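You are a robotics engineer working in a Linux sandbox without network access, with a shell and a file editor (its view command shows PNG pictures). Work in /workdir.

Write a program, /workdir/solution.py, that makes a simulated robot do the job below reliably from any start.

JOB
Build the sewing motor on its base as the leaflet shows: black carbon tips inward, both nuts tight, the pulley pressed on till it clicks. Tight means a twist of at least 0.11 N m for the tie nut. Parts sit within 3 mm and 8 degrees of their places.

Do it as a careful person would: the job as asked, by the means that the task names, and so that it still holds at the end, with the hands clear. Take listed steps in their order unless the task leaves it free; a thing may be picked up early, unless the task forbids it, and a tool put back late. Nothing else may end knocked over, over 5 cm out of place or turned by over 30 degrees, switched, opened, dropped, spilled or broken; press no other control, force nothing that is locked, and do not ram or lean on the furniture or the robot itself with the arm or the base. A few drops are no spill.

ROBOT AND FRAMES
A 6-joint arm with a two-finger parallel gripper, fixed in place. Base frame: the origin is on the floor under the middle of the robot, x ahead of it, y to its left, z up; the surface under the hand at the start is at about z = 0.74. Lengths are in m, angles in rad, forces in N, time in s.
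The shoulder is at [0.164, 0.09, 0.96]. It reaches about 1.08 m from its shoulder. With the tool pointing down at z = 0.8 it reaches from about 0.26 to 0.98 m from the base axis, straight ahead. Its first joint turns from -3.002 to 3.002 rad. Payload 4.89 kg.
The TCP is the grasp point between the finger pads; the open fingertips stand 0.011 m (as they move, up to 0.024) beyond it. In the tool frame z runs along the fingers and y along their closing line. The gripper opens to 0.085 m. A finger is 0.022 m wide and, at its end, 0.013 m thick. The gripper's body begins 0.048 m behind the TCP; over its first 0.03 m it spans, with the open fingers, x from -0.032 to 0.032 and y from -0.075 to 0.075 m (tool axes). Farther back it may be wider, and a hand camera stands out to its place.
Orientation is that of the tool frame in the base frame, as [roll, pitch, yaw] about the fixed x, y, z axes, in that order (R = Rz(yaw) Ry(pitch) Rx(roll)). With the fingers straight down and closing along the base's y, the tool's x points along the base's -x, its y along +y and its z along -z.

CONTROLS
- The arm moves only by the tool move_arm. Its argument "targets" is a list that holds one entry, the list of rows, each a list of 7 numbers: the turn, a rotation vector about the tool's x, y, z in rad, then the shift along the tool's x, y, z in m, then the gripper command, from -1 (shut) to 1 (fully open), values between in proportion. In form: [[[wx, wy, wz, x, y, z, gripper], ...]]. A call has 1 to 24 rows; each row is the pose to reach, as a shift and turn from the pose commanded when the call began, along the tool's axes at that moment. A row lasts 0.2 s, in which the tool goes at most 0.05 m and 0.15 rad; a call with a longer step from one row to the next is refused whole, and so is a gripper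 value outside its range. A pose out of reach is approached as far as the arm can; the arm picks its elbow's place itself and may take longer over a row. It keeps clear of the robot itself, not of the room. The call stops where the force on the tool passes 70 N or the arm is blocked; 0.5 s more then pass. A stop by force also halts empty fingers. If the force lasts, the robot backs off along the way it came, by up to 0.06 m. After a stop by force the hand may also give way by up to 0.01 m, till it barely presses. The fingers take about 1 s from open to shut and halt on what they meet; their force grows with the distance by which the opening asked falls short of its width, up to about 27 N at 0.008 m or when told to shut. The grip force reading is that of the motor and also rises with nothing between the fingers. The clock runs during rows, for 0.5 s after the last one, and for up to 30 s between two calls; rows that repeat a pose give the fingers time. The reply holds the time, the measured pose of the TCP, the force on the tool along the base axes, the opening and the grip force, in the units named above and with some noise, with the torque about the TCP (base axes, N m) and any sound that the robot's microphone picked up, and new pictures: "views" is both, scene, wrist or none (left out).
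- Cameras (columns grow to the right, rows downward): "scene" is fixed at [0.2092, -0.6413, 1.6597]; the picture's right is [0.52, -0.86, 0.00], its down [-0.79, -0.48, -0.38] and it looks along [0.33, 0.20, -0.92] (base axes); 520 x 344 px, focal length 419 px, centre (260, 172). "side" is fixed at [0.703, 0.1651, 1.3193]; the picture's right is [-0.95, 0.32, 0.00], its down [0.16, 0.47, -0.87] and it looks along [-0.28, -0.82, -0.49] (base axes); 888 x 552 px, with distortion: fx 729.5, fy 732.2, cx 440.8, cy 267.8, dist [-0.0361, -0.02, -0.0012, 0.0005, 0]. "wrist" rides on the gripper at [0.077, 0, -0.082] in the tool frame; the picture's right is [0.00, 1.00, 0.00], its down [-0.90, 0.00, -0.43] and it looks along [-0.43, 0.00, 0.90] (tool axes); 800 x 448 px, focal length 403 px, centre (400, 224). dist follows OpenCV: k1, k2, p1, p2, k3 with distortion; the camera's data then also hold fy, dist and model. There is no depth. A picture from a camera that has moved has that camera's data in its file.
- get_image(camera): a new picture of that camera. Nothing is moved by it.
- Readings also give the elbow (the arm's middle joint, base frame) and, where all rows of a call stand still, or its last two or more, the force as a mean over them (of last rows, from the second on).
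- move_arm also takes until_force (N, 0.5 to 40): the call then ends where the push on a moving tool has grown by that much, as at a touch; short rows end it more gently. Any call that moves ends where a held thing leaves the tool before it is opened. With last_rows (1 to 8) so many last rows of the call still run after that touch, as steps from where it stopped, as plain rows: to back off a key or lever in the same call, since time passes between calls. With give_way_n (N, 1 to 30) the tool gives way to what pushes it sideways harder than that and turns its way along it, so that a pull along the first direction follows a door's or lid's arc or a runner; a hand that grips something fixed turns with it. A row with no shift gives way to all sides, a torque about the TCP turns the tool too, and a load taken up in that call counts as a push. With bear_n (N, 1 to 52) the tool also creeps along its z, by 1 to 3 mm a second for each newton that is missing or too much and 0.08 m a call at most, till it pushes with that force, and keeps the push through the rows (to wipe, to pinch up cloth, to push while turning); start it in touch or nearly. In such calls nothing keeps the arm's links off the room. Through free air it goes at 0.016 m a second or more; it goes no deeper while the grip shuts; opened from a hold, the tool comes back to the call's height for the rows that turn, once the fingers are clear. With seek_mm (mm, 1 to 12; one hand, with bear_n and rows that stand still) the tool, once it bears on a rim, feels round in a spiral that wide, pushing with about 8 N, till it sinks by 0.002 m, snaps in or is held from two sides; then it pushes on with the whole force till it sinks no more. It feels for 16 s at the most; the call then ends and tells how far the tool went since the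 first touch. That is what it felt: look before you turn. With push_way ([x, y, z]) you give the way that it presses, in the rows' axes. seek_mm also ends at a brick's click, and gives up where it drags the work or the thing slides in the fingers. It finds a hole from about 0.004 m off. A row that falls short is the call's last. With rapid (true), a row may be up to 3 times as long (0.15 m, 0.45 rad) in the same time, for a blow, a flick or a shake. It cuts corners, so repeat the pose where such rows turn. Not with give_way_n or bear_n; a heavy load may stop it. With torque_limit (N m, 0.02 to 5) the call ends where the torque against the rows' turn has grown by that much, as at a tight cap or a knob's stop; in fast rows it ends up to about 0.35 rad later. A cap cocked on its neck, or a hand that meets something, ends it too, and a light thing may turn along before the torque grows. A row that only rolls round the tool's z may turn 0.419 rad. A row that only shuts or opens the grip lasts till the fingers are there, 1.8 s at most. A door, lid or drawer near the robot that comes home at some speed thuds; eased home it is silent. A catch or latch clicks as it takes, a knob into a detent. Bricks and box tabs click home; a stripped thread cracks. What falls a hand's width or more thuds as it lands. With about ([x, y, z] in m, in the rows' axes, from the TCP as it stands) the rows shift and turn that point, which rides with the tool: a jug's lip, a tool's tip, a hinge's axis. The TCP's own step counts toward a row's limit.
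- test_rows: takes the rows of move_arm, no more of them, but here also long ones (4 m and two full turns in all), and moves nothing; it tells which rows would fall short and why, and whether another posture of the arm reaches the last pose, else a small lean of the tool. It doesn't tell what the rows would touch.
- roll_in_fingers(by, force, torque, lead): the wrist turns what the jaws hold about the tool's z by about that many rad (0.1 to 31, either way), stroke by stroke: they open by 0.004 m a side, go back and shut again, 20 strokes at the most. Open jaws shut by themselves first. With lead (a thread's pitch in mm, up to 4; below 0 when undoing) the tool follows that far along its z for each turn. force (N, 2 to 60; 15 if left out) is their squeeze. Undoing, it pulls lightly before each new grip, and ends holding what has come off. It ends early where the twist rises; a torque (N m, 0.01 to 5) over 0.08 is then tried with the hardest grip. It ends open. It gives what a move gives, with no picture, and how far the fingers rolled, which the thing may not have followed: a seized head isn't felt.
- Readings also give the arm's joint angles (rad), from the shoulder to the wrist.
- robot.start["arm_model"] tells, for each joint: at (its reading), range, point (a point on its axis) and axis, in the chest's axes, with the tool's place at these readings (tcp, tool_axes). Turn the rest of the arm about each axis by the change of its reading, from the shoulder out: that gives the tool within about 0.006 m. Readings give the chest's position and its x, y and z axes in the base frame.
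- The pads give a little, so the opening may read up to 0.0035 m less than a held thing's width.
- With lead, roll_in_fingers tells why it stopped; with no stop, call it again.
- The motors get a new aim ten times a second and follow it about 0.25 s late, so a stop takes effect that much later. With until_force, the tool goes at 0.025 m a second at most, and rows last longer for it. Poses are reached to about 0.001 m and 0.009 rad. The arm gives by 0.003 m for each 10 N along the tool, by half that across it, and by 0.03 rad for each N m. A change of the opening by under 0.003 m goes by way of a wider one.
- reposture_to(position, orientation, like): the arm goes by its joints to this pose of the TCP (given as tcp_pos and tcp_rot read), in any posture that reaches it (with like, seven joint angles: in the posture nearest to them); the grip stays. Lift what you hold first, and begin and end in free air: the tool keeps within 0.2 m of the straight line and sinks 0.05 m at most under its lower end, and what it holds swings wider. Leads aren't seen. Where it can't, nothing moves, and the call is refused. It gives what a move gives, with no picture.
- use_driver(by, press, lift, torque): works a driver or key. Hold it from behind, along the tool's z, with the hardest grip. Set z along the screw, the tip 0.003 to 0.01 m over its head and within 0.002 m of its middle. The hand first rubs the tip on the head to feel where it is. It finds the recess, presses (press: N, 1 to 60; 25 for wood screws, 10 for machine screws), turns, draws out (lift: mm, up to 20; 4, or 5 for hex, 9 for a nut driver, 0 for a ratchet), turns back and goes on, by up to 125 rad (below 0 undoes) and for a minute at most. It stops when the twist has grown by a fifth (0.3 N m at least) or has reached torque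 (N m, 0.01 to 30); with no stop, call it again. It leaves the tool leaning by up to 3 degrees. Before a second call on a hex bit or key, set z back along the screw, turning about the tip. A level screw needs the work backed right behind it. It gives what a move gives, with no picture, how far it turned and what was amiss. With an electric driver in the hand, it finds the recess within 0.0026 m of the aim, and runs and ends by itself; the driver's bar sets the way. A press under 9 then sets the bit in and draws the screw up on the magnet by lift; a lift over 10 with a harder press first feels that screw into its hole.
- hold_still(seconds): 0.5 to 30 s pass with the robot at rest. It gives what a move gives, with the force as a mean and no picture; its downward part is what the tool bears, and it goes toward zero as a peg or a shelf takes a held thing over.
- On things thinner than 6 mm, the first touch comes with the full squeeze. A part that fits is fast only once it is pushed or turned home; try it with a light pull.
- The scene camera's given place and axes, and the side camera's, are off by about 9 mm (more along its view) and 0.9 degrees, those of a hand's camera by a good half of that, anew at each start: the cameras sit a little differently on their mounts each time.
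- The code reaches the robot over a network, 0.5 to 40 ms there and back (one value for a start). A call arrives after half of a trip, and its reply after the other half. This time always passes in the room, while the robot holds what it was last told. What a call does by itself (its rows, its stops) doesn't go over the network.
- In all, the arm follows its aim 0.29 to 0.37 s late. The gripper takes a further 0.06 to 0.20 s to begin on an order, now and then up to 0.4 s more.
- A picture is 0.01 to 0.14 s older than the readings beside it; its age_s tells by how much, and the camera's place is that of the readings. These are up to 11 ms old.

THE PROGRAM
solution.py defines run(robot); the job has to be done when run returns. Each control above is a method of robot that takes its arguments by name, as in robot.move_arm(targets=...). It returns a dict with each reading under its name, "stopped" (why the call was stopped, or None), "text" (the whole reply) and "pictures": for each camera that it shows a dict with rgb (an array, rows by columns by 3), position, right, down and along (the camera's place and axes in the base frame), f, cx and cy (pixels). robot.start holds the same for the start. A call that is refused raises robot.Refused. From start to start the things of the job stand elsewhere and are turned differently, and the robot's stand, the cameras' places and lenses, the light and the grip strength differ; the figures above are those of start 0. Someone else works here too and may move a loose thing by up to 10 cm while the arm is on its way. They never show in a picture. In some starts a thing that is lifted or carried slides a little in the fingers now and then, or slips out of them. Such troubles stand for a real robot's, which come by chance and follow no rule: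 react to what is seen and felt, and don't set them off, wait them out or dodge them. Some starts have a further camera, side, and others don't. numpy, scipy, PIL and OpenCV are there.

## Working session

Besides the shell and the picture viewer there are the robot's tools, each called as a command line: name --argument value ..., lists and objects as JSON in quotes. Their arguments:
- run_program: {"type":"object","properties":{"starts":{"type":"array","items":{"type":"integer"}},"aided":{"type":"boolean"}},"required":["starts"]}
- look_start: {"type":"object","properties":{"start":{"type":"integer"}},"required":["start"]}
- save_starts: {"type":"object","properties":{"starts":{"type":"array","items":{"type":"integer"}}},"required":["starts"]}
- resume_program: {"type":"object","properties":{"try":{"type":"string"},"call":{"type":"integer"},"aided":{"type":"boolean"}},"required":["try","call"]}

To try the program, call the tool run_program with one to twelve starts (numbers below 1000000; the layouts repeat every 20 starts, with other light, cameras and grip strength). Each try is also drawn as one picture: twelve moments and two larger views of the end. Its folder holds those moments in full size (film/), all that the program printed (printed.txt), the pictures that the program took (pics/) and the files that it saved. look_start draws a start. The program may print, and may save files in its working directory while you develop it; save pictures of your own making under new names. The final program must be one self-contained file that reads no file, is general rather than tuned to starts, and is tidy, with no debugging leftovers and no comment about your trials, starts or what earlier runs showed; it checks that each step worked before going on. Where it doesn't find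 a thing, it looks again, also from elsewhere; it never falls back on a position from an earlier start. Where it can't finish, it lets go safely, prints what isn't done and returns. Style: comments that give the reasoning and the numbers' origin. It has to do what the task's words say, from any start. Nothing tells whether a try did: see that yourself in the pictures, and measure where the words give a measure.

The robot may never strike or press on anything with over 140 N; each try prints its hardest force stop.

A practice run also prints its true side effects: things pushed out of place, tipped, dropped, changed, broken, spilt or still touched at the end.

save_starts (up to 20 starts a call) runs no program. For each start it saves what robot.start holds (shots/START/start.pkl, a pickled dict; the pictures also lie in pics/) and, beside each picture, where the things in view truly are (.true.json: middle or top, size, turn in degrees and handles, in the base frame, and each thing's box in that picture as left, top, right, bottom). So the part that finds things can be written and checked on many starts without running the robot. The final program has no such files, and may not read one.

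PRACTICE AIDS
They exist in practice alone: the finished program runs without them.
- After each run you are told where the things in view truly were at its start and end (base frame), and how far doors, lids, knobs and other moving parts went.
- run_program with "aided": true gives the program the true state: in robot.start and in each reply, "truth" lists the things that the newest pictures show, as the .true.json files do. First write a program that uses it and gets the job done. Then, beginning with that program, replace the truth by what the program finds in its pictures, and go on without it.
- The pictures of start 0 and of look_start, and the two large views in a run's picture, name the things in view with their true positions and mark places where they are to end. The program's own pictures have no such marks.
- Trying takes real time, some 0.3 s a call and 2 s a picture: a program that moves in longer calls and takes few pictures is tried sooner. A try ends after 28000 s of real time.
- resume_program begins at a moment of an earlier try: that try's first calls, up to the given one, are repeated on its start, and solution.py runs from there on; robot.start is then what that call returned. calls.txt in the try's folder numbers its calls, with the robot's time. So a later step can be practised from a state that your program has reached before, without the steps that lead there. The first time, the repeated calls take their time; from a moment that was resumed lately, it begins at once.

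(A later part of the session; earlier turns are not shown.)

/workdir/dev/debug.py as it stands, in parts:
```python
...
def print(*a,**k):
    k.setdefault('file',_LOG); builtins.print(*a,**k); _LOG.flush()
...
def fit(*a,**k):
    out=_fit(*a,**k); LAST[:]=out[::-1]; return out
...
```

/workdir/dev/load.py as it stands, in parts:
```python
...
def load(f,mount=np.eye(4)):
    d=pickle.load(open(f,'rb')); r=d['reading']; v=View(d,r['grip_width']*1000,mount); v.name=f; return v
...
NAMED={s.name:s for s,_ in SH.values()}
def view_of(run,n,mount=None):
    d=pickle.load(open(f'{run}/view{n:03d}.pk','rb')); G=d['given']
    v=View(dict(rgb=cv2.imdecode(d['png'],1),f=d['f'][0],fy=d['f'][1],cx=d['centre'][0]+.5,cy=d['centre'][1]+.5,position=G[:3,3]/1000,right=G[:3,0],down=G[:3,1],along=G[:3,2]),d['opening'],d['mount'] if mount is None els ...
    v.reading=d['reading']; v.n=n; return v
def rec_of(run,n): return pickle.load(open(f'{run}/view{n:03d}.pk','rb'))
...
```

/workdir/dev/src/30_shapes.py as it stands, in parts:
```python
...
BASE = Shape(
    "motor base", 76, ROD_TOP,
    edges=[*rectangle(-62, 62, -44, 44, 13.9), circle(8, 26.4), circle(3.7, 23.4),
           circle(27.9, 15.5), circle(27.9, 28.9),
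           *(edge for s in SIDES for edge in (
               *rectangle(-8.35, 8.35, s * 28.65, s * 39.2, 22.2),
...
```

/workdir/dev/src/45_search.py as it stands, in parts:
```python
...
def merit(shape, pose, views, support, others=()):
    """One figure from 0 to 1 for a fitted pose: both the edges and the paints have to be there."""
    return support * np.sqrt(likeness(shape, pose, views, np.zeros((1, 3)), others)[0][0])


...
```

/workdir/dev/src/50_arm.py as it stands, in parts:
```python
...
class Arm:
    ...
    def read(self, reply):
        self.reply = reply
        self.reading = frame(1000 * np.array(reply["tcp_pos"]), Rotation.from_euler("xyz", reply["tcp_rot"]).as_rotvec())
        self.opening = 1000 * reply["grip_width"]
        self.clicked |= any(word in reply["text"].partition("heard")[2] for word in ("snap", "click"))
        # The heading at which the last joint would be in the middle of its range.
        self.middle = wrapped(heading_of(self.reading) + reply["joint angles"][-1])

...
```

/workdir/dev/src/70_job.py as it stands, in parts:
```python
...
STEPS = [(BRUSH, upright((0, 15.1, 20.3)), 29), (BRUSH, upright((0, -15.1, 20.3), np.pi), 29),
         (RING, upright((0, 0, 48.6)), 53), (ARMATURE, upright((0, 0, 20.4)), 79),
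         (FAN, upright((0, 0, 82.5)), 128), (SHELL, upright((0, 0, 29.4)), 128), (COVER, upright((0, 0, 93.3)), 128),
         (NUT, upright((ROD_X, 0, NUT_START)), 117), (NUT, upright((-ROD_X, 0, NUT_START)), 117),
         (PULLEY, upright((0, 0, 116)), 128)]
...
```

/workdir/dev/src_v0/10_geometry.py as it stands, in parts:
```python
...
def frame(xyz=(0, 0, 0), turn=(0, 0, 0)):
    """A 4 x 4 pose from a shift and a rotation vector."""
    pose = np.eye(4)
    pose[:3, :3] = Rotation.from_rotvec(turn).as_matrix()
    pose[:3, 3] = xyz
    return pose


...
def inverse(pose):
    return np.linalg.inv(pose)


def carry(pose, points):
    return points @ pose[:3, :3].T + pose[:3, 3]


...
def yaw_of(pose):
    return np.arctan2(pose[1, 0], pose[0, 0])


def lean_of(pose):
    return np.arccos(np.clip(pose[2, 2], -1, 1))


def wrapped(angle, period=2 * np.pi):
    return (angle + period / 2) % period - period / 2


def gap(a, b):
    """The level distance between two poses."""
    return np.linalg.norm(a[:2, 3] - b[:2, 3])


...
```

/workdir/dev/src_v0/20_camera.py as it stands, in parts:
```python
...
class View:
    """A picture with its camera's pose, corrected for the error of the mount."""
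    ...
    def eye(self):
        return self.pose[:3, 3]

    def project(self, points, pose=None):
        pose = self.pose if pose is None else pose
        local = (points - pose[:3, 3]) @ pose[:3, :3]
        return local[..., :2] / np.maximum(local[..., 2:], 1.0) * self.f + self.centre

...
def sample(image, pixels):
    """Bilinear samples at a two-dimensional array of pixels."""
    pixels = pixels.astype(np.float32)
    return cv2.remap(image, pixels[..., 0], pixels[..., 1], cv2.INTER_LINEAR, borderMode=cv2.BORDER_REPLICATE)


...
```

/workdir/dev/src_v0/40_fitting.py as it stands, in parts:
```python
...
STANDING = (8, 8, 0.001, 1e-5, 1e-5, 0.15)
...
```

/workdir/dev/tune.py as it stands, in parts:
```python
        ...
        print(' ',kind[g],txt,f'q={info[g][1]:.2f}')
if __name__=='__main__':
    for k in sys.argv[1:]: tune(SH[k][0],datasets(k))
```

```bash
cd /workdir && cat dev/src/70_job.py dev/debug.py dev/x3.py dev/load.py dev/build.sh
```

```text
# ---------------------------------------------------------------- the job

# How each part is held, across its y axis: its width there, how high above its foot the
# fingertips are, and the y of its middle. The fingers stay clear of whatever the part goes into.
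GRIPS = {BRUSH: (12.3, 15, -0.25), RING: (44, 10, 0), ARMATURE: (6, 85, 0), FAN: (13.8, 6.5, 0),
         SHELL: (56, 45, 0), COVER: (18, 11, 0), NUT: (18.4, 8.5, 0), PULLEY: (22, 8.5, 0)}

# The leaflet's steps: each part's seat on the base, and the height at which its foot can first meet something.
NUT_START, NUT_HOME, PITCH = 108.3, 103.1, 0.8  # the tie rods' thread
STEPS = [(BRUSH, upright((0, 15.1, 20.3)), 29), (BRUSH, upright((0, -15.1, 20.3), np.pi), 29),
         (RING, upright((0, 0, 48.6)), 53), (ARMATURE, upright((0, 0, 20.4)), 79),
         (FAN, upright((0, 0, 82.5)), 128), (SHELL, upright((0, 0, 29.4)), 128), (COVER, upright((0, 0, 93.3)), 128),
         (NUT, upright((ROD_X, 0, NUT_START)), 117), (NUT, upright((-ROD_X, 0, NUT_START)), 117),
         (PULLEY, upright((0, 0, 116)), 128)]

TIGHT = 0.18  # N m: the task asks for 0.11, and the wrist reads the twist to about 0.03


def grip_on(shape, heading):
    """The hand's pose on a standing part, in the part's frame."""
    width, height, y = GRIPS[shape]
    return hand_down((0, y, height + tip_reach(width)), heading)


class Job:
    def __init__(self, robot):
        self.arm = Arm(robot)
        self.bench = Bench(self.arm)
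        self.held = None  # the part in the fingers
        self.in_hand = None  # and its pose in the hand

    def off_seat(self, pose, seat):
        """A pose as seen from the seat."""
        return inverse(self.bench.base.pose @ seat) @ pose

    def holding(self):
        if self.arm.opening < GRIPS[self.held.shape][0] - 3:
            raise Mishap(f"the {self.held.shape.name} has left the fingers")
        return self.arm.pose @ self.in_hand

    def best_grip(self, part, seat, opening):
        """The hand's pose on the part that keeps farthest from the other things and spares the wrist."""
        shape, arm = part.shape, self.arm
        points = np.vstack([carry(pose, other.points) for other, pose in self.bench.things(but=part)])
        goal = self.bench.base.pose @ seat
        if shape.period is None:
            part.pose = part.pose @ upright((0, 0, 0), yaw_of(goal) - yaw_of(part.pose))
        turns = np.arange(0, 2 * np.pi - 0.01, np.pi if shape.period else np.pi / 6)

        def worth(turn):
            hand = part.pose @ grip_on(shape, turn)
            return (min(clearance(hand, opening, points), 12) - abs(wrapped(heading_of(hand) - arm.middle)) ** 4 / 8
                    - abs(np.sin(turn)))
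        return part.pose @ grip_on(shape, max(turns, key=worth))

    def take(self, part, seat):
        """Grips a standing part."""
        arm, bench, shape = self.arm, self.bench, part.shape
        width, height, y = GRIPS[shape]
        opening = min(width + 16, OPEN)
        hand = self.best_grip(part, seat, opening)
        grip = inverse(part.pose) @ hand
        arm.grip = opening
        # Someone may have moved it: look from high up, and again from just above it.
        above = shifted(hand, (0, 0, shape.height - height + 10))
        bench.travel(shifted(above, (0, 0, max(0, bench.level + TRAVEL + 25 - above[2, 3]))))
        if not bench.measure(Thing(*part), [arm.look()], others=bench.things(but=part)):
            raise Mishap(f"the {shape.name} is not where it was")
        arm.go(above)
        if not bench.measure(part, [arm.look()]):
            raise Mishap(f"the {shape.name} is not where it was")
        hand = part.pose @ grip
        arm.go(shifted(hand, (0, 0, shape.height - height + 4)))
        if arm.feel(hand, 4, 4) and arm.pose[2, 3] > hand[2, 3] + 2:
            raise Mishap("the fingers met something")
        arm.set_grip(SHUT)
        if abs(arm.opening - width) > 2.5:
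            raise Mishap(f"the fingers did not close on the {shape.name}")
        # The fingers centre the part between them, and turn a flat one square to them.
        self.held, self.in_hand = part, inverse(arm.pose) @ part.pose
        self.in_hand[1, 3] -= carry(self.in_hand, np.array([0, y, height]))[1]
        if shape is BRUSH or shape.period is None:
            self.in_hand = self.in_hand @ upright((0, 0, 0), wrapped(heading_of(inverse(self.in_hand)), np.pi))
        self.gripped()

    def gripped(self):
        pass

    def check_hold(self, view):
        pose = self.holding()
        if self.held.shape is RING:
            self.in_hand = inverse(self.arm.pose) @ turned_to_coils(pose, [view], self.bench.things(but=self.held))

    def over(self, seat, height):
        """The hand's pose that has the held part's foot at that height over its seat."""
        goal = self.bench.base.pose @ shifted(seat, (0, 0, height - seat[2, 3]))
        turns = [0] if self.held.shape is BRUSH else [0, np.pi]
        return min((goal @ upright((0, 0, 0), turn) @ inverse(self.in_hand) for turn in turns),
                   key=lambda hand: abs(wrapped(heading_of(hand) - self.arm.middle)) ** 4 / 8
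                   + abs(wrapped(heading_of(hand) - heading_of(self.arm.aim))))

    def sight(self, seat):
        """Checks the hold on the part, and the base's place under it."""
        view = self.arm.look()
        self.check_hold(view)
        self.held.pose = self.holding()
        return self.bench.measure(self.bench.base, [view])

    def height_over(self, seat):
        return self.off_seat(self.holding(), seat)[2, 3]

    def insert(self, seat, entry):
        """Lowers the held part into its seat, by feel for the last of the way."""
        arm, bench, shape = self.arm, self.bench, self.held.shape
        hang = self.in_hand[2, 3]
        for attempt in range(3):
            bench.travel(self.over(seat, TRAVEL), hang)
            if not self.sight(seat):
                bench.base.sure = False
                raise Mishap("the base is not where it was")
            if entry + 30 < TRAVEL:
                arm.go(self.over(seat, TRAVEL))
                if arm.feel(self.over(seat, entry + 5), 4, 5) or not self.sight(seat):
                    raise Mishap("the way down is not free")
            arm.go(self.over(seat, min(entry + 4, arm.aim[2, 3] - hang - bench.level)))
            arm.feel(self.over(seat, seat[2, 3] - 5))
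            for reach in (2, 3):
                if self.height_over(seat) < 1.2 or shape is COVER and self.height_over(seat) < 4.5:
                    return
                arm.seek(10, reach)
                arm.feel_down(self.height_over(seat) + 5)
            if self.height_over(seat) < 4.5:
                return
        raise Mishap(f"the {shape.name} does not go in")

    def let_go(self):
        """Opens the fingers just enough and lifts them clear."""
        arm, part = self.arm, self.held
        part.pose = self.holding()
        arm.set_grip(GRIPS[part.shape][0] + (4 if part.shape is BRUSH else 10))
        self.held = None
        arm.go(shifted(arm.aim, (0, 0, part.shape.height - GRIPS[part.shape][1] + 10)), step=10)

    def seated(self, part, seat):
        """Whether the part, as last measured, sits in its seat."""
        off = self.off_seat(part.pose, seat)
        turn = wrapped(yaw_of(off), part.shape.period) if part.shape.period else 0
        return np.linalg.norm(off[:3, 3]) < 2 and lean_of(off) < 0.1 and abs(turn) < 0.1

    def inspect(self, part):
        views = self.bench.inspect_base()
        part.sure = self.bench.measure(part, views, (2, 2, 3, 0.03, 0.03, 0.1))

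    def recover(self):
        """Gets the hand empty and clear after a mishap."""
        arm = self.arm
        arm.set_grip(min(arm.opening + 10, OPEN))
        self.held = None
        self.bench.travel(shifted(arm.aim, (0, 0, max(0, self.bench.level + TRAVEL + 25 - arm.aim[2, 3]))))

    def turn_in_seat(self, seat):
        """Turns the held part to its seat's heading without lifting it out."""
        self.check_hold(self.arm.look())
        self.arm.go(self.over(seat, seat[2, 3] + 0.7), step=5)

    def mount(self, shape, seat, entry):
        bench = self.bench
        part = next(part for part in bench.loose if part.shape is shape)
        for attempt in range(6):
            try:
                if not bench.base.sure:
                    bench.inspect_base()
                if not part.sure:
                    bench.find(part)
                self.take(part, seat)
                if np.linalg.norm(self.off_seat(part.pose, seat)[:3, 3]) < 2:
                    self.turn_in_seat(seat)
                else:
                    self.insert(seat, entry)
                self.let_go()
                self.inspect(part)
                if part.sure and self.seated(part, seat):
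                    bench.loose.remove(part)
                    bench.built.append((shape, seat))
                    return
            except Mishap as mishap:
                print(mishap)
                part.sure = False
                self.recover()
        raise Stuck(f"the {shape.name} would not go into its place")

    def turn_nut(self, index, by):
        """Screws one of the mounted nuts on. Returns how far it turned, and whether it is tight."""
        arm, bench = self.arm, self.bench
        seat = bench.built[index][1]

        def hand():
            return min((bench.base.pose @ seat @ grip_on(NUT, turn) for turn in (0, np.pi)),
                       key=lambda pose: abs(wrapped(heading_of(pose) - heading_of(arm.aim))))
        arm.grip = GRIPS[NUT][0] + 10
        bench.travel(shifted(hand(), (0, 0, 25)), 0)
        if not bench.measure(bench.base, [arm.look()]):
            bench.inspect_base()
        arm.go(shifted(hand(), (0, 0, 14)))
        arm.feel(hand(), 4, 4)
        turned, tight = arm.screw(by, TIGHT, PITCH)
        arm.go(shifted(arm.aim, (0, 0, 20)))
        height = max(seat[2, 3] - PITCH * turned / (2 * np.pi), NUT_HOME + 1)
        bench.built[index] = NUT, upright((*seat[:2, 3], height))
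        return turned, tight

    def tighten_nuts(self):
        """Runs the nuts down in turn: one tightened alone tips the cover up under the other."""
        nuts = [index for index, (shape, _) in enumerate(self.bench.built) if shape is NUT]
        settled = False
        for index in nuts * 8:
            turned, tight = self.turn_nut(index, 16)
            if settled and tight and turned < 0.5:
                return
            settled = tight

    def press_pulley(self):
        arm, bench = self.arm, self.bench
        arm.grip = SHUT
        bench.travel(hand_down((*bench.base.pose[:2, 3], bench.level + TRAVEL + 25), heading_of(arm.aim)))
        arm.feel_down(20)
        for force in (25, 35, 40):
            if not arm.clicked:
                arm.feel_down(15, force, 1)

    def build(self):
        self.bench.survey(self.arm.reply["pictures"]["scene"])
        for shape, seat, entry in STEPS:
            if shape is PULLEY:
                self.tighten_nuts()
                self.arm.clicked = False
            self.mount(shape, seat, entry)
        self.press_pulley()


def run(robot):
    job = Job(robot)
    try:
        job.build()
    except Stuck as trouble:
        print(trouble)
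    job.recover()

# ---- development only
import pickle, builtins, time as _time, traceback
np.set_printoptions(precision=2,suppress=True,linewidth=170)
NOTES=[]; COUNT=[0]; JOB=[None]; _LOG=open('log.txt','w')
def print(*a,**k):
    k.setdefault('file',_LOG); builtins.print(*a,**k); _LOG.flush()
_look=Arm.look
def _logged_look(self):
    pic=self.robot.get_image; got=[]
    class R:
        def get_image(s,**k): got.append(pic(**k)); return got[-1]
    robot=self.robot; self.robot=R()
    try: v=_look(self)
    finally: self.robot=robot
    COUNT[0]+=1; v.n=COUNT[0]; j=JOB[0]
    pickle.dump(dict(png=cv2.imencode('.png',v.rgb)[1],given=v.given,f=v.f,centre=v.centre,opening=v.opening,mount=self.mount,reading=self.reading,time=self.reply['time'],truth=got[0].get('truth'),
        held=j and j.held and (j.held.shape.name,j.in_hand),things=j and j.bench.base and [(s.name,p) for s,p in j.bench.things(but=j.held)]),open(f'view{v.n:03d}.pk','wb'))
    return v
Arm.look=_logged_look
def note(v,things,label,about=None):
    NOTES.append((v.n,[(s.name,p) for s,p in things],label,about)); pickle.dump(NOTES,open('notes.pk','wb'))
def _extra(r): return r['text'].split('chest axes')[-1].split(']]',1)[-1].replace('\n',';')[:230]
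def _rel(p):
    j=JOB[0]; r=inverse(j.bench.base.pose)@p; return f'{r[:3,3]} lean {np.degrees(lean_of(r)):.1f} yaw {np.degrees(yaw_of(r)):.1f}'
def _wrap(cls,name,after):
    f=getattr(cls,name,None)
    if f is None: return
    def g(self,*a,**k):
        try: out=f(self,*a,**k)
        except (Mishap,Stuck) as e:
            if not getattr(e,'told',0): e.told=1; print(f"{JOB[0].arm.reply['time']:.0f} !! {name} {type(e).__name__}: {e} | view {COUNT[0]} hand {JOB[0].arm.pose[:3,3]} w {JOB[0].arm.opening:.1f}")
            raise
        t=after(self,out,*a,**k)
        if t: print(f"{JOB[0].arm.reply['time']:.0f} {name} {t}")
        return out
    setattr(cls,name,g)
_held=lambda: _rel(JOB[0].arm.pose@JOB[0].in_hand) if JOB[0].held else JOB[0].arm.pose[:3,3]
_wrap(Arm,'feel',lambda s,o,*a,**k: o and f"{_held()} {'SNAP' if 'heard' in s.reply['text'] else ''} {_extra(s.reply) if 'heard' in s.reply['text'] else ''}")
_wrap(Arm,'seek',lambda s,o,*a,**k: f"{_held()} {str(s.reply['stopped'])[:40]}")
_wrap(Arm,'screw',lambda s,o,*a,**k: f"{o} hand {_rel(s.pose)} {_extra(s.reply)}")
_wrap(Arm,'go',lambda s,o,*a,**k: 'heard' in s.reply['text'] and _extra(s.reply))
_fit=fit; LAST=[0,0]
def fit(*a,**k):
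    out=_fit(*a,**k); LAST[:]=out[::-1]; return out
_coils=turned_to_coils
def turned_to_coils(*a):
    LAST[1]=_coils(*a); return LAST[1]
_measure=Bench.measure
def _logged_measure(self,thing,views,*a,**k):
    old=thing.pose; out=_measure(self,thing,views,*a,**k); d=inverse(old)@LAST[1]
    if not out or LAST[0]<0.5 or np.linalg.norm(d[:3,3])>1.5 or abs(yaw_of(d))>0.05: print(f"   measure {thing.shape.name} views {[v.n for v in views]} sup {LAST[0]:.2f} moved {d[:3,3]} {np.degrees(turn_of(d))}")
    note(views[0],[(thing.shape,LAST[1])],f'{LAST[0]:.2f}'); return out
Bench.measure=_logged_measure
_wrap(Bench,'spot',lambda s,o,p,*a,**k: (s.tray and JOB[0].arm.reply['time']>90 or not o) and f"{p.shape.name} {o} {p.pose[:3,3]} lean {np.degrees(lean_of(p.pose)):.0f}")
_wrap(Bench,'survey',lambda s,o,*a: f"mount {s.arm.mount[:3,3]} level {s.level:.1f} base {s.base.pose[:3,3]} {np.degrees(yaw_of(s.base.pose)):.0f}")
_wrap(Bench,'find',lambda s,o,p,*a,**k: f"{p.shape.name} {p.pose[:3,3]} lean {np.degrees(lean_of(p.pose)):.0f} view {COUNT[0]}")
_wrap(Job,'take',lambda s,o,p,*a: f"== {p.shape.name} at {p.pose[:3,3]} w {s.arm.opening:.1f} F {s.arm.reply['finger_force']} view {COUNT[0]}")
_wrap(Job,'inspect',lambda s,o,p,*a: f"{p.shape.name} {p.sure} {LAST[0]:.2f} {_rel(LAST[1])} view {COUNT[0]}")
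for _n in ('insert','let_go','mount','turn_nut','turn_in_seat','press_pulley','stand_up'): _wrap(Job,_n,lambda *a,**k: None)
_init=Job.__init__
def _logged_init(self,robot): _init(self,robot); JOB[0]=self
Job.__init__=_logged_init
_run=run
def run(robot):
    try: _run(robot)
    except Exception: print(traceback.format_exc()); builtins.print('CRASH')
    j=JOB[0]; print('END',j.arm.reply['time'],len(j.bench.built),'cpu',round(_time.process_time())); builtins.print('built',len(j.bench.built))
def _gripped(self): self.arm.look()
Job.gripped=_gripped
Job.tighten_nuts=lambda self: None
import glob,pickle,sys,time,json,os
for f in sorted(glob.glob('/workdir/dev/src/[1-4]*.py')): exec(compile(open(f).read(),f,'exec'))
np.set_printoptions(precision=2,suppress=True,linewidth=170)
def handof(r):
    return frame(1000*np.array(r['tcp_pos']),Rotation.from_euler('xyz',r['tcp_rot']).as_rotvec())
def load(f,mount=np.eye(4)):
    d=pickle.load(open(f,'rb')); r=d['reading']; v=View(d,r['grip_width']*1000,mount); v.name=f; return v
def mount_of(run):
    return np.load(run+'/mount.npy')
def draw(view,things,scale=4,size=None,others=(),label='',centre=None):
    P=np.concatenate([view.project(carry(p,s.points)) for s,p in things]); lo=P.min(0)-10; hi=P.max(0)+10
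    c=(lo+hi)/2 if centre is None else view.project(centre); half=max(hi-lo)/2; 
    if size: scale=size/2/half
    n=int(2*half*scale)
    A=np.array([[-scale,0,n/2+scale*c[0]],[0,-scale,n/2+scale*c[1]]])
    im=cv2.warpAffine(view.rgb[:,:,::-1],A,(n,n),flags=cv2.INTER_CUBIC); im=(255*(im/255.)**0.7).astype(np.uint8)
    for s,p in things:
        pts,_=s.outline(p,view.eye); W=carry(p,pts); ok=seen(view,W,[*things,*others])
        for q in view.project(W[ok])@A[:,:2].T+A[:,2]: cv2.circle(im,(int(q[0]*16),int(q[1]*16)),14,(0,255,0),-1,cv2.LINE_AA,4)
    cv2.putText(im,label,(2,14),0,0.5,(0,255,255),1)
    return im
def sheet(ims,cols,out):
    h=max(i.shape[0] for i in ims); w=max(i.shape[1] for i in ims)
    ims=[cv2.copyMakeBorder(i,0,h-i.shape[0],0,w-i.shape[1],0) for i in ims]
    while len(ims)%cols: ims.append(np.zeros_like(ims[0]))
    cv2.imwrite(out,np.vstack([np.hstack(ims[r:r+cols]) for r in range(0,len(ims),cols)]))
SH={'tray':(TRAY,'motor parts tray'),'base':(BASE,'motor base'),'brush':(BRUSH,'carbon brush'),'ring':(RING,'field ring'),'arm':(ARMATURE,'armature'),'fan':(FAN,'motor fan'),'shell':(SHELL,'motor shell'),'cover':(COVER,'end cover'),'nut':(NUT,'tie nut'),'pulley':(PULLEY,'belt pulley')}
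def truth_pose(T,key):
    t=T[SH[key][1]]; p=upright([t['centre'][0]*1000,t['centre'][1]*1000,739.8+(0 if key in('base','tray') else FELT)],np.radians(t['yaw']))
    return p

NAMED={s.name:s for s,_ in SH.values()}
def view_of(run,n,mount=None):
    d=pickle.load(open(f'{run}/view{n:03d}.pk','rb')); G=d['given']
    v=View(dict(rgb=cv2.imdecode(d['png'],1),f=d['f'][0],fy=d['f'][1],cx=d['centre'][0]+.5,cy=d['centre'][1]+.5,position=G[:3,3]/1000,right=G[:3,0],down=G[:3,1],along=G[:3,2]),d['opening'],d['mount'] if mount is None else mount)
    v.reading=d['reading']; v.n=n; return v
def rec_of(run,n): return pickle.load(open(f'{run}/view{n:03d}.pk','rb'))
def truths(d,name):
    T=d['truth']; T=T['things'] if isinstance(T,dict) and 'things' in T else T
    if isinstance(T,dict): T=sum([v['things'] if isinstance(v,dict) else v for v in T.values()],[])
    return [t for t in T or [] if t['name']==name]
#!/bin/bash
cd /workdir && cat dev/src/[0-9]*.py dev/debug.py "$@" > solution.py && python -m pyflakes solution.py 2>/dev/null; python -c "import ast;ast.parse(open('/workdir/solution.py').read())" && wc -l solution.py
```

View /workdir/start0/pics/000_side.png

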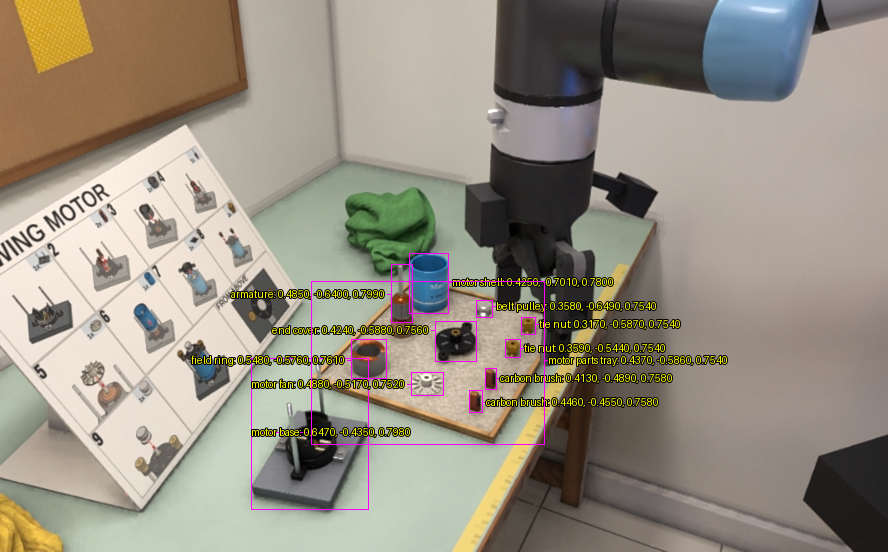

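```bash
cd /workdir && ls runs | tr '\n' ' '; cat dev/t_wb.py dev/crop.py dev/notes.py dev/t_truth.py dev/t_search.py; cat runs/012_start2/log.txt | cut -c1-220 | head -90
```

```text
002_start0 003_start0 004_start0 005_start0 006_start1 006_start13 006_start17 006_start18 006_start3 006_start5 006_start8 006_start9 007_start3 008_start0 008_start1 008_start2 008_start4 009_start2 010_start2 010_start4 011_start2 012_start2 012_start5 013_start10 013_start11 013_start12 013_start13 013_start14 013_start15 013_start16 013_start5 013_start6 013_start7 013_start8 013_start9 exec(open('dev/load.py').read())
for run in sorted(glob.glob('runs/013_*')):
    tray=[p for n,th,l,_ in pickle.load(open(run+'/notes.pk','rb'))[:1] for a,p in th]
    T=truths(rec_of(run,5),'motor parts tray')[0]; tray=upright((*(1000*np.array(T['centre'][:2])),740),np.radians(T['yaw']))
    g=np.array([(x,y,FELT) for x in range(-120,121,10) for y in range(-105,106,10)],float); felt=[]; fing=[]
    for n in (1,3,4,5,6,7,8,11,25):
      try:
        v=view_of(run,n); P=carry(tray,g); P=P[seen(v,P,[])]; felt.append(np.median(sample(v.rgb,v.project(P)[None])[0],axis=0))
        h=v.opening/2; F=carry(v.hand,np.array([(x,s*h,z) for x in (-6,-3,0,3,6) for z in (-15,-10,-5,0,5) for s in (1,-1)],float)); fing.append(np.median(sample(v.rgb,v.project(F)[None])[0],axis=0))
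      except FileNotFoundError: pass
    felt=np.array(felt); fing=np.array(fing); r=lambda a:(a/a[:,1:2])[:,[0,2]]
    print(run[9:],'felt',felt[1:7].mean(0).round(),'G by view',felt[:,1],r(felt).mean(0),r(felt).std(0).round(3),'fing',fing[:7].mean(0).round(),r(fing[:7]).mean(0))
exec(open('dev/load.py').read())
# usage: crop.py cols scale x0,y0,x1,y1 run:n,n,n ...
cols,sc=int(sys.argv[1]),float(sys.argv[2]); x0,y0,x1,y1=map(int,sys.argv[3].split(',')); ims=[]
for a in sys.argv[4:]:
    run,ns=a.split(':')
    for n in map(int,ns.split(',')):
        v=view_of('runs/'+run,n); im=v.rgb[y0:y1,x0:x1][::-1,::-1,::-1]
        im=cv2.resize((255*(im/255.)**0.65).astype(np.uint8),None,fx=sc,fy=sc,interpolation=cv2.INTER_CUBIC if sc>=1 else cv2.INTER_AREA)
        cv2.putText(im,f'{run} {n}',(2,14),0,0.5,(0,255,255),1); ims.append(im)
sheet(ims,cols,'v/a.png')
exec(open('dev/load.py').read())
# usage: notes.py run first last [plain]
run=sys.argv[1]; N=pickle.load(open(run+'/notes.pk','rb'))[int(sys.argv[2]):int(sys.argv[3])]; ims=[]
for n,th,label,about in N:
    v=view_of(run,n); th=[(NAMED[a],p) for a,p in th]
    P=v.project(carry(th[0][1],th[0][0].points)); c=(P.min(0)+P.max(0))/2; half=max(np.ptp(P,axis=0).max()/2+25,60); size=390; sc=size/2/half
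    A=np.array([[-sc,0,size/2+sc*c[0]],[0,-sc,size/2+sc*c[1]]])
    im=cv2.warpAffine(v.rgb[:,:,::-1],A,(size,size),flags=cv2.INTER_CUBIC); im=(255*(im/255.)**0.65).astype(np.uint8)
    if len(sys.argv)<5:
      for k,(s,p) in enumerate(th):
        W=carry(p,s.outline(p,v.eye)[0]); ok=seen(v,W,th)
        for q in v.project(W[ok])@A[:,:2].T+A[:,2]: cv2.circle(im,(int(q[0]*16),int(q[1]*16)),12,(0,255,0) if k==0 else (255,0,255),-1,cv2.LINE_AA,4)
    cv2.putText(im,f'{n} {th[0][0].name} {label}',(2,14),0,0.5,(0,255,255),1); ims.append(im)
sheet(ims,4,'v/a.png')
exec(open('dev/load.py').read())
# usage: t_truth.py run name first last
run,name=sys.argv[1:3]
for n in range(int(sys.argv[3]),int(sys.argv[4])+1):
    d=rec_of(run,n); T=d['truth']; T=T['things'] if isinstance(T,dict) and 'things' in T else T
    if isinstance(T,dict): T=sum([v['things'] if isinstance(v,dict) else v for v in T.values()],[])
    h=d['given']@inverse(CAMERA_IN_HAND); s=f"{n} hand {h[:3,3]} hd {np.degrees(heading_of(h)):.1f} w {d['opening']:.1f}"
    if d['held']: q=h@d['held'][1]; s+=f" est {NAMED[d['held'][0]].middle(q)} yaw {np.degrees(yaw_of(q)):.1f}"
    print(s,[(t['centre'],t.get('yaw'),t.get('tilt')) for t in T if t['name']==name])
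exec(open('dev/load.py').read())
for run in sorted(glob.glob('runs/006_start*')):
    M=mount_of(run); T=pickle.load(open(run+'/T.pk','rb')); v=load(f'{run}/ov.pkl'); W=v.on_level(v.centre[None],740,v.pose)[0]; out=[]
    for key in ('tray','base'):
        S=SH[key][0]; p=truth_pose(T,key); t=time.time(); F=search(S,upright(W),300,[v],count=2); out.append(f'{key} {[round(float(m),2) for m,q in F]} {gap(p,F[0][1]):.1f} {time.time()-t:.1f}s')
    V=[load(f'{run}/c{k}.pkl',M) for k in (0,2,3)]; c=truth_pose(T,'tray')[:3,3]; found=[]
    for key,n in [('cover',1),('shell',1),('ring',1),('arm',1),('fan',1),('pulley',1),('nut',2),('brush',2)]:
        S=SH[key][0]; p=truth_pose(T,key); t=time.time(); F=search(S,upright(c+(0,0,FELT)),180,V,found,count=n+1); found+=[(S,q) for m,q in F[:n]]
        out.append(f'{key} {[round(float(m),2) for m,q in F]} {min(gap(p,q) for m,q in F[:n]):.1f} {time.time()-t:.1f}s')
    print(run[9:],' | '.join(out))
   measure motor base views [9, 10] merit 0.46 moved [-2.28  3.11 -0.  ] [ 0.    0.   -0.06]
72 survey mount [-3.54 -3.25  1.08] level 739.8 base [ 586.88 -400.53  739.76] 47
84 take == carbon brush at [ 445.41 -458.99  745.26] w 12.4 F 39.5 view 13
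102 feel [ 0.16 14.68 28.4 ] lean 0.2 yaw 0.3  
106 seek [-1.11 15.43 20.4 ] lean 0.4 yaw -0.1 stopped in row 4: it sank and bears agai
107 feel [-1.04 15.35 20.4 ] lean 0.4 yaw -0.1  
   measure carbon brush views [16, 17] merit 0.49 moved [ 0.54 -0.72  0.17] [-1.21 -0.08  0.4 ]
115 inspect carbon brush True 0.49 [-0.31 14.59 20.57] lean 1.2 yaw 0.2 view 17
128 take == carbon brush at [ 411.64 -492.95  745.26] w 12.3 F 39.7 view 20
142 feel [  1.   -16.38  20.39] lean 0.2 yaw -179.8  
   measure carbon brush views [23, 24] merit 0.49 moved [ 1.28 -0.41 -0.3 ] [-0.06 -2.22  0.1 ]
151 inspect carbon brush True 0.49 [ -0.63 -15.67  20.1 ] lean 2.4 yaw -179.7 view 24
165 take == field ring at [ 545.85 -580.72  745.26] w 43.9 F 39.0 view 27
178 feel [-1.91  0.2  53.29] lean 0.4 yaw -0.1  
191 seek [-0.81  1.35 48.31] lean 1.2 yaw 2.3 stopped in row 4: it sank and bears agai
192 feel [-0.92  1.14 48.2 ] lean 1.1 yaw 2.3  
   measure motor base views [30, 31] merit 0.67 moved [-0.69  0.85 -0.  ] [ 0.   -0.   -0.06]
   measure field ring views [30, 31] merit 0.60 moved [0.11 0.61 0.47] [ 0.85  1.03 -7.91]
200 inspect field ring True 0.60 [-0.14  0.92 48.67] lean 0.5 yaw -5.6 view 31
213 take == armature at [ 482.26 -644.15  745.26] w 6.1 F 38.4 view 34
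231 feel [-0.65  1.1  24.  ] lean 0.0 yaw 0.0  
249 seek [-1.91  0.77 19.91] lean 0.7 yaw -1.0 None
250 feel [-1.56  0.64 19.91] lean 0.4 yaw -0.1  
   measure armature views [37, 38] merit 0.37 moved [-1.4   1.09  2.33] [ 1.39  1.65 -0.14]
258 inspect armature False 0.37 [-2.9   2.06 22.23] lean 2.0 yaw -0.3 view 38
   measure motor fan views [40] merit 0.42 moved [0.11 0.01 0.  ] [ 0.   0.  -0.1]
271 take == motor fan at [ 486.42 -521.09  745.26] w 14.2 F 39.9 view 41
283 feel [ 0.45 -0.42 82.29] lean 0.0 yaw 0.3  
   measure motor fan views [43, 44] merit 0.35 moved [-0.09  0.26  0.31] [-0.33  0.46 -0.06]
291 inspect motor fan False 0.35 [ 0.36  0.2  82.6 ] lean 0.6 yaw 0.3 view 44
306 take == motor shell at [ 422.08 -704.08  745.26] w 55.9 F 38.4 view 47
324 feel [-0.26  0.5  29.59] lean 0.2 yaw 0.2  
333 inspect motor shell True 0.71 [ 0.38  0.73 29.57] lean 0.2 yaw 0.2 view 50
346 take == end cover at [ 421.9  -591.27  745.26] w 17.0 F 39.9 view 53
356 feel [-0.7   0.7  93.38] lean 0.1 yaw -0.0  
364 inspect end cover True 0.79 [-0.03  0.76 93.27] lean 0.2 yaw -0.1 view 56
378 take == tie nut at [ 314.46 -589.84  745.26] w 18.0 F 40.3 view 59
387 feel [ 38.09  -0.1  108.3 ] lean 0.1 yaw 0.2  
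448 screw (16.755, False) hand [ 37.56  -0.46 137.57] lean 179.3 yaw -60.2 ;fingers rolled: 16.755;strokes: 6
459 inspect tie nut True 0.51 [ 37.96  -0.05 106.2 ] lean 0.5 yaw -60.3 view 62
474 take == tie nut at [ 356.9  -547.6   745.26] w 17.7 F 39.9 view 65
481 feel [-38.32   0.   110.4 ] lean 0.2 yaw -0.1  
498 seek [-40.68   0.89 108.12] lean 1.6 yaw -0.7 None
499 feel [-40.67   0.79 108.21] lean 1.5 yaw -0.3  
561 screw (16.93, False) hand [-41.59   0.42 138.66] lean 179.1 yaw -70.4 ;fingers rolled: 16.93;strokes: 6
622 screw (15.708, False) hand [-41.18   0.12 138.06] lean 179.5 yaw -70.2 ;fingers rolled: 15.708;strokes: 6
   measure motor base views [67, 68] merit 0.52 moved [-2.33 -1.59  0.  ] [-0.   -0.   -2.97]
   measure tie nut views [67, 68] merit 0.52 moved [-1.15  0.04 -2.78] [-0.09  0.92 -0.  ]
634 inspect tie nut True 0.52 [-38.93   0.17 103.71] lean 0.1 yaw -67.3 view 68
702 screw (19.897, False) hand [ 37.    -0.2  133.86] lean 179.1 yaw -60.0 ;fingers rolled: 19.897;strokes: 7
744 screw (5.69, True) hand [-38.89   0.13 135.26] lean 179.0 yaw 74.0 ;fingers rolled: 5.69;strokes: 4;stopped: the twist at the wrist rose to the torque asked for
775 screw (1.082, True) hand [ 37.21  -0.27 136.16] lean 179.9 yaw 100.1 ;fingers rolled: 1.082;strokes: 3;stopped: the twist at the wrist rose to the torque asked for
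794 screw (0.017, True) hand [-39.53   0.04 136.86] lean 179.9 yaw 178.0 ;fingers rolled: 0.017;strokes: 2;stopped: the twist at the wrist rose to the torque asked for
809 take == belt pulley at [ 355.2  -652.08  745.26] w 21.8 F 40.3 view 71
817 feel [ -0.31  -0.99 116.71] lean 0.3 yaw -0.2  
   measure belt pulley views [73, 74] merit 0.56 moved [ 0.2   0.87 -0.1 ] [ 0.38  0.26 -0.  ]
826 inspect belt pulley True 0.56 [  0.18   0.12 116.61] lean 0.2 yaw -0.3 view 74
830 feel [ 584.82 -403.53  895.93] SNAP ;heard: snap;stopped in row 8: the force on the tool changed by as much as was asked; the commanded pose now lies on the row's line, as far along as the tool got
834 feel [ 585.52 -403.63  895.43]  
END 846.0 10 cpu 119
```

```bash
cd /workdir && cat > dev/t_wb2.py <<'EOF'
exec(open('dev/load.py').read())
def cast(v):
    h=v.opening/2; F=carry(v.hand,np.array([(x,s*h,z) for x in (-6,-3,0,3,6) for z in (-15,-10,-5,0,5) for s in (1,-1)],float))
    c=sample(cv2.blur(v.rgb.astype(np.float32),(3,3)),v.project(F)[None])[0].mean(0); return c
for run in sorted(glob.glob('runs/013_*')):
    k=int(run.split('start')[1]); s=pickle.load(open(f'shots/{k}/start.pkl','rb')); v0=View(s['pictures']['wrist'],s['grip_width']*1000,np.eye(4))
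    c0=cast(v0); C=np.array([cast(view_of(run,n)) for n in range(1,9)]); r=lambda a:(a/a[...,1:2])[...,[0,2]]
    print(k,c0.round(),r(c0),r(C).mean(0),r(C).std(0).round(3),C[:,1].round())
EOF
python dev/t_wb2.py; grep -h "field ring" -A4 runs/013_*/log.txt | grep "feel\|seek\|inspect field" | cut -c1-110
```

```text
10 [43. 42. 37.] [1.01 0.88] [1.05 0.87] [0.01 0.01] [42. 40. 43. 46. 43. 43. 40. 39.]
11 [37. 28. 20.] [1.3  0.72] [1.3  0.75] [0.01 0.01] [33. 29. 32. 28. 33. 29. 32. 29.]
12 [48. 46. 42.] [1.04 0.91] [1.   0.89] [0.03 0.03] [66. 55. 44. 52. 53. 51. 43. 46.]
13 [42. 38. 33.] [1.11 0.87] [1.09 0.87] [0.01 0.01] [41. 38. 35. 33. 34. 31. 32. 33.]
14 [45. 43. 37.] [1.04 0.87] [1.07 0.86] [0.01 0.01] [43. 48. 38. 37. 43. 43. 41. 36.]
15 [34. 34. 31.] [1.01 0.91] [1.01 0.91] [0.01 0.01] [33. 33. 27. 27. 35. 27. 28. 32.]
16 [45. 43. 36.] [1.05 0.85] [1.07 0.84] [0.01 0.01] [47. 42. 35. 40. 39. 38. 41. 41.]
5 [47. 41. 34.] [1.14 0.82] [1.04 0.82] [0.04 0.06] [62. 61. 58. 48. 62. 52. 45. 46.]
6 [68. 63. 51.] [1.07 0.8 ] [1.12 0.78] [0.07 0.06] [68. 66. 51. 59. 61. 49. 45. 60.]
7 [47. 46. 43.] [1.02 0.94] [1.07 0.86] [0.03 0.03] [56. 50. 51. 51. 53. 47. 45. 41.]
8 [33. 31. 25.] [1.08 0.81] [1.08 0.81] [0.01 0.01] [31. 29. 29. 28. 33. 31. 31. 28.]
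9 [56. 54. 47.] [1.04 0.87] [1.04 0.86] [0.03 0.03] [57. 58. 48. 53. 48. 49. 45. 51.]
190 feel [ 0.24 -0.28 48.8 ] lean 0.1 yaw -0.3  
198 inspect field ring True 0.60 [ 0.43  0.13 48.72] lean 0.5 yaw -1.2 view 31
227 feel [-0.29 -0.26 23.3 ] lean 0.2 yaw -0.1  
245 seek [-1.66  0.4  22.6 ] lean 0.4 yaw -1.0 None
246 feel [-1.41  0.04 22.61] lean 0.7 yaw -0.4  
182 feel [-0.16  0.16 52.26] lean 0.1 yaw -0.1  
200 seek [-1.16  1.23 46.87] lean 0.4 yaw -1.0 None
201 feel [-1.37  1.74 47.07] lean 0.5 yaw -0.5  
209 inspect field ring True 0.47 [-0.71  1.51 46.36] lean 1.8 yaw 1.5 view 31
183 feel [ 0.21  0.82 51.6 ] lean 0.2 yaw -0.2  
200 seek [-0.01 -0.1  47.6 ] lean 0.5 yaw 0.9 None
201 feel [ 0.   -0.17 47.5 ] lean 0.7 yaw 1.3  
210 inspect field ring True 0.70 [ 0.46 -0.31 48.61] lean 0.1 yaw 3.3 view 31
241 feel [-1.04 -0.64 20.59] lean 0.0 yaw 0.1  
176 feel [-1.04  0.59 53.61] lean 0.2 yaw 0.1  
182 seek [ 1.72  2.   51.33] lean 1.4 yaw -0.5 stopped in row 4: it sank and bears agai
183 feel [ 1.6   1.84 51.33] lean 1.4 yaw -0.5  
191 seek [ 0.31  0.73 49.52] lean 1.2 yaw 2.1 stopped in row 4: it sank and bears agai
201 inspect field ring True 0.66 [-0.48  0.57 48.82] lean 0.5 yaw -0.1 view 31
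231 feel [-0.02 -0.02 20.7 ] lean 0.0 yaw -0.4  
186 feel [ 0.11 -0.15 48.72] lean 0.0 yaw -0.0  
196 inspect field ring True 0.67 [ 0.03 -0.17 48.86] lean 0.4 yaw -0.1 view 31
226 feel [-0.19 -0.11 24.21] lean 0.2 yaw -0.1  
243 seek [-0.51  0.36 23.71] lean 0.4 yaw -0.6 None
244 feel [-0.05  0.74 23.41] lean 0.5 yaw -0.3  
174 feel [-0.29  0.65 51.29] lean 0.2 yaw -0.2  
192 seek [-0.38  1.23 50.49] lean 0.3 yaw 0.8 None
193 feel [-0.38  1.21 50.59] lean 0.5 yaw 0.6  
210 seek [-2.42  1.55 49.29] lean 1.1 yaw 3.5 None
220 inspect field ring True 0.67 [-0.41  0.67 48.44] lean 0.6 yaw 7.8 view 31
242 inspect field ring True 0.69 [ 0.72  0.1  48.43] lean 0.6 yaw -0.8 view 37
272 feel [ 0.76 -0.32 20.5 ] lean 0.1 yaw -0.1  
184 feel [-0.24 -0.39 48.71] lean 0.2 yaw 0.1  
193 inspect field ring True 0.61 [-0.36  0.44 48.48] lean 1.4 yaw 1.1 view 31
222 feel [-0.21  0.14 20.31] lean 0.0 yaw -0.2  
109 feel [ 0.01 14.34 26.49] lean 0.1 yaw 0.1  
182 feel [-0.18 -1.31 52.12] lean 0.3 yaw 0.1  
192 seek [-0.14  0.56 48.32] lean 0.4 yaw 2.3 stopped in row 4: it sank and bears agai
194 feel [-0.14  0.62 48.32] lean 0.3 yaw 2.3  
202 inspect field ring True 0.53 [-0.51  0.99 48.71] lean 1.0 yaw 2.2 view 31
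232 feel [-0.34 -0.52 20.6 ] lean 0.1 yaw -0.2  
187 feel [ 0.4  -0.56 48.51] lean 0.2 yaw -0.1  
196 inspect field ring True 0.59 [ 0.17 -0.03 49.21] lean 0.6 yaw -0.2 view 31
227 feel [-0.16 -0.81 20.61] lean 0.1 yaw 0.2  
175 feel [-0.03 -0.54 52.72] lean 0.2 yaw 0.2  
185 seek [-0.43  1.07 48.12] lean 0.6 yaw 1.5 stopped in row 4: it sank and bears agai
186 feel [-0.39  0.94 48.02] lean 0.6 yaw 1.5  
194 inspect field ring True 0.69 [ 0.37  0.64 48.87] lean 0.3 yaw 0.3 view 31
224 feel [ 0.1  -0.58 20.79] lean 0.1 yaw -0.1  
```

```bash
cd /workdir && cat dev/tune.py && cat > dev/t_insp.py <<'EOF'
exec(open('dev/load.py').read())
import re,collections
exec(open('dev/src/60_bench.py').read())
src=open('dev/src/70_job.py').read(); exec(src[src.index('NUT_START,'):src.index('TIGHT =')])
def cases(pattern='runs/013_*'):
  for run in sorted(glob.glob(pattern)):
    for line in open(run+'/log.txt'):
        m=re.match(r'\d+ inspect (.*) (True|False) .* view (\d+)',line)
        if not m: continue
        n=int(m[3]); d=rec_of(run,n); th=[(NAMED[a],p) for a,p in d['things']]; shape=NAMED[m[1]]
        base=next(p for s,p in th if s is BASE)
        k=min((k for k,(s,p) in enumerate(th[:len(th)]) if s is shape and gap(p,base)<60),default=None)
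        if k is None: continue
        seat=min((st[1] for st in STEPS if st[0] is shape),key=lambda s:gap(base@s,th[k][1]))
        yield run,n,shape,seat,base,[t for i,t in enumerate(th) if i!=k],th[k][1]
if __name__=='__main__':
  R=collections.defaultdict(list)
  for run,n,shape,seat,base,others,est in cases():
    V=[view_of(run,n-1),view_of(run,n)]
    built=[(s,inverse(base)@p) for s,p in others if s is not BASE and gap(p,base)<60]
    base,bs=fit(BASE,base,V,STANDING,[(s,base@p) for s,p in built]+[(shape,base@seat)])
    others=[(BASE,base)]+[(s,base@p) for s,p in built]
    p,sup=fit(shape,base@seat,V,(2,2,3,0.03,0.03,0.1),others,reaches=(3,2,1.2,1.2))
    off=inverse(base@frame(seat[:3,3]))@p; mid=carry(off,np.array([0,0,shape.height*0.8]))-(0,0,shape.height*0.8)
    R[shape.name].append((run[9:],n,bs,sup,merit(shape,p,V,sup,others),*mid,np.degrees(lean_of(p)),np.degrees(wrapped(yaw_of(off),np.pi))))
  for k,v in R.items():
    A=np.array([r[2:] for r in v]); print(k,len(v)); print('  med',np.median(A,0)); print('  min',A.min(0)); print('  max',A.max(0))
EOF
python dev/t_insp.py
```

```text
exec(open('dev/load.py').read())
def datasets(k):
    out=[]
    for run in sorted(glob.glob('runs/006*')):
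        T=pickle.load(open(run+'/T.pk','rb')); M=mount_of(run)
        N=[f'c{i}' for i in range(1,6)]+'brush nut pulley cover fan ring arm shell b0 b1 b2'.split()
        V=[load(f'{run}/{n}.pkl',M) for n in N]; g=truth_pose(T,k)
        V=[v for v in V if v.holds(v.project(g[:3,3]),20) and np.linalg.norm(v.eye-g[:3,3])<330]
        out.append([g,V])
    run='runs/003_start0'; M=mount_of(run); T={}
    for t in json.load(open('shots/0/pics/000_scene.true.json'))['things']: T.setdefault(t['name'],t)
    g=truth_pose(T,k); V=[load(f,M) for f in glob.glob(run+'/*.pkl') if '/g' not in f]
    out.append([g,[v for v in V if v.holds(v.project(g[:3,3]),20) and np.linalg.norm(v.eye-g[:3,3])<240]])
    return out
def tune(S,D,iters=5,stray=STANDING):
    G=S.group.max()+1; P0=S.points.copy(); B0=S.bulge.copy(); tot=np.zeros((G,2))
    dirs=np.zeros((len(P0),2,3)); kind=[]
    for g in range(G):
        m=S.group==g; t=S.tangents[m]
        if B0[m][0]!=0: kind.append('flank')
        elif abs(t[0,2])>0.9: kind.append('post'); dirs[m,0]=[1,0,0]; dirs[m,1]=[0,1,0]
        else:
            kind.append('circle' if np.ptp(t,axis=0).max()>1e-6 else 'line'); n=np.c_[t[:,1],-t[:,0],0*t[:,0]]
            if kind[-1]=='line': n=n*np.sign(n[0]@(np.array([1,1.1,0])))
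            dirs[m,0]=n; dirs[m,1]=[0,0,1]
    for it in range(iters):
        rows=[]; sup=[]
        for d in D:
            d[0],s=fit(S,d[0],d[1],stray,reaches=(3,1.5,1.2) if it else (7,4,2,1.2)); p=d[0]; sup.append(s)
            for v in d[1]:
                pts,n,f,c,idx=edge_matches(S,p,v,(),2.0 if it<3 else 1.5)
                if not len(idx): continue
                e=lambda q:np.sum(v.project(carry(p,q))*n,1)
                dd=dirs[idx].copy(); fl=B0[idx]!=0
                r=pts[fl]-S.points[idx][fl]; dd[fl,0]=r/np.linalg.norm(r,axis=1,keepdims=True)
                rows.append(np.c_[S.group[idx],f-e(pts),e(pts+dd[:,0]*.1)*10-e(pts)*10,e(pts+dd[:,1]*.1)*10-e(pts)*10,c])
        R=np.vstack(rows); info=[]
        for g in range(G):
            r=R[R[:,0]==g]; x=np.zeros(2)
            for _ in range(6):
                w=r[:,4]/(1+((r[:,1]-r[:,2:4]@x)/0.5)**2)**2
                x=np.linalg.solve(r[:,2:4].T*w@r[:,2:4]+np.eye(2)*5,r[:,2:4].T*w@r[:,1])
            tot[g]+=x; m=S.group==g
            if kind[g]=='flank': S.bulge[m]=B0[m]+np.sign(B0[m])*tot[g,0]
            else: S.points[m]=P0[m]+dirs[m,0]*tot[g,0]+dirs[m,1]*tot[g,1]
            info.append((len(r),np.mean(r[:,4]*np.exp(-((r[:,1]-r[:,2:4]@x)/.9)**2)) if len(r) else 0))
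    print('==',S.name,'support',np.round(np.mean(sup),2))
    for g in range(G):
        m=S.group==g; q=S.points[m]; q0=P0[m]
        if kind[g]=='circle':
            c=np.linalg.lstsq(np.c_[2*q[:,:2],np.ones(len(q))],(q[:,:2]**2).sum(1),rcond=None)[0]; r=np.sqrt(c[2]+c[:2]@c[:2])
            txt=f'x={c[0]:.0f} r {r-tot[g,0]:.1f}->{r:.2f} z {q0[0,2]:.1f}->{q[0,2]:.2f}'
        elif kind[g]=='flank': txt=f'r {B0[m][0]:.1f}->{S.bulge[m][0]:.2f}'
        else: txt=f'mid {q0.mean(0)}->{q.mean(0)}'
        print(' ',kind[g],txt,f'q={info[g][1]:.2f}')
if __name__=='__main__':
    for k in sys.argv[1:]: tune(SH[k][0],datasets(k))
carbon brush 23
  med [ 0.76  0.63  0.55 -0.21  0.07  0.26  1.5   1.08]
  min [ 0.62  0.47  0.42 -0.66 -0.88 -0.81  0.51 -0.54]
  max [0.81 0.72 0.65 0.64 0.91 1.22 2.68 8.31]
field ring 11
  med [ 0.73  0.66  0.59  0.11  0.   -0.13  0.72 -0.03]
  min [ 0.64  0.37  0.28 -0.5  -0.34 -0.69  0.29 -0.07]
  max [0.76 0.72 0.68 0.54 0.54 0.63 1.5  0.09]
armature 11
  med [ 0.73  0.72  0.56 -0.01  0.04  0.45  0.09 -0.02]
  min [ 0.65  0.64  0.52 -0.38 -0.34  0.11  0.05 -0.06]
  max [0.8  0.76 0.61 0.31 0.43 1.1  0.3  0.09]
motor fan 8
  med [ 0.72  0.64  0.45  0.13  0.    0.05  0.77 -0.06]
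  min [ 0.63  0.52  0.25 -0.64 -0.43 -0.28  0.48 -0.1 ]
  max [ 0.79  0.69  0.59  0.28  0.69  0.37  1.17 -0.  ]
motor shell 8
  med [ 0.72  0.76  0.71 -0.11 -0.22  0.04  0.13  0.02]
  min [ 0.62  0.68  0.63 -0.48 -0.55 -0.24  0.03 -0.22]
  max [0.78 0.82 0.78 0.57 0.72 0.44 0.22 0.38]
end cover 8
  med [ 0.7   0.78  0.76  0.31  0.15 -0.12  0.2   0.01]
  min [ 0.59  0.62  0.6  -0.49 -0.83 -0.39  0.1  -0.12]
  max [0.74 0.82 0.81 0.62 0.77 0.31 0.4  0.18]
tie nut 15
  med [ 0.7   0.7   0.57  0.01 -0.01 -0.    0.45  0.  ]
  min [ 0.57  0.58  0.45 -0.24 -0.19 -0.37  0.14 -0.02]
  max [0.76 0.8  0.7  0.49 0.35 0.49 1.13 0.05]
belt pulley 7
  med [ 0.7   0.61  0.58 -0.14 -0.04 -0.27  0.39 -0.01]
  min [ 0.62  0.53  0.31 -0.28 -0.43 -0.68  0.16 -0.04]
  max [0.77 0.67 0.63 0.23 0.47 0.9  0.65 0.01]
```

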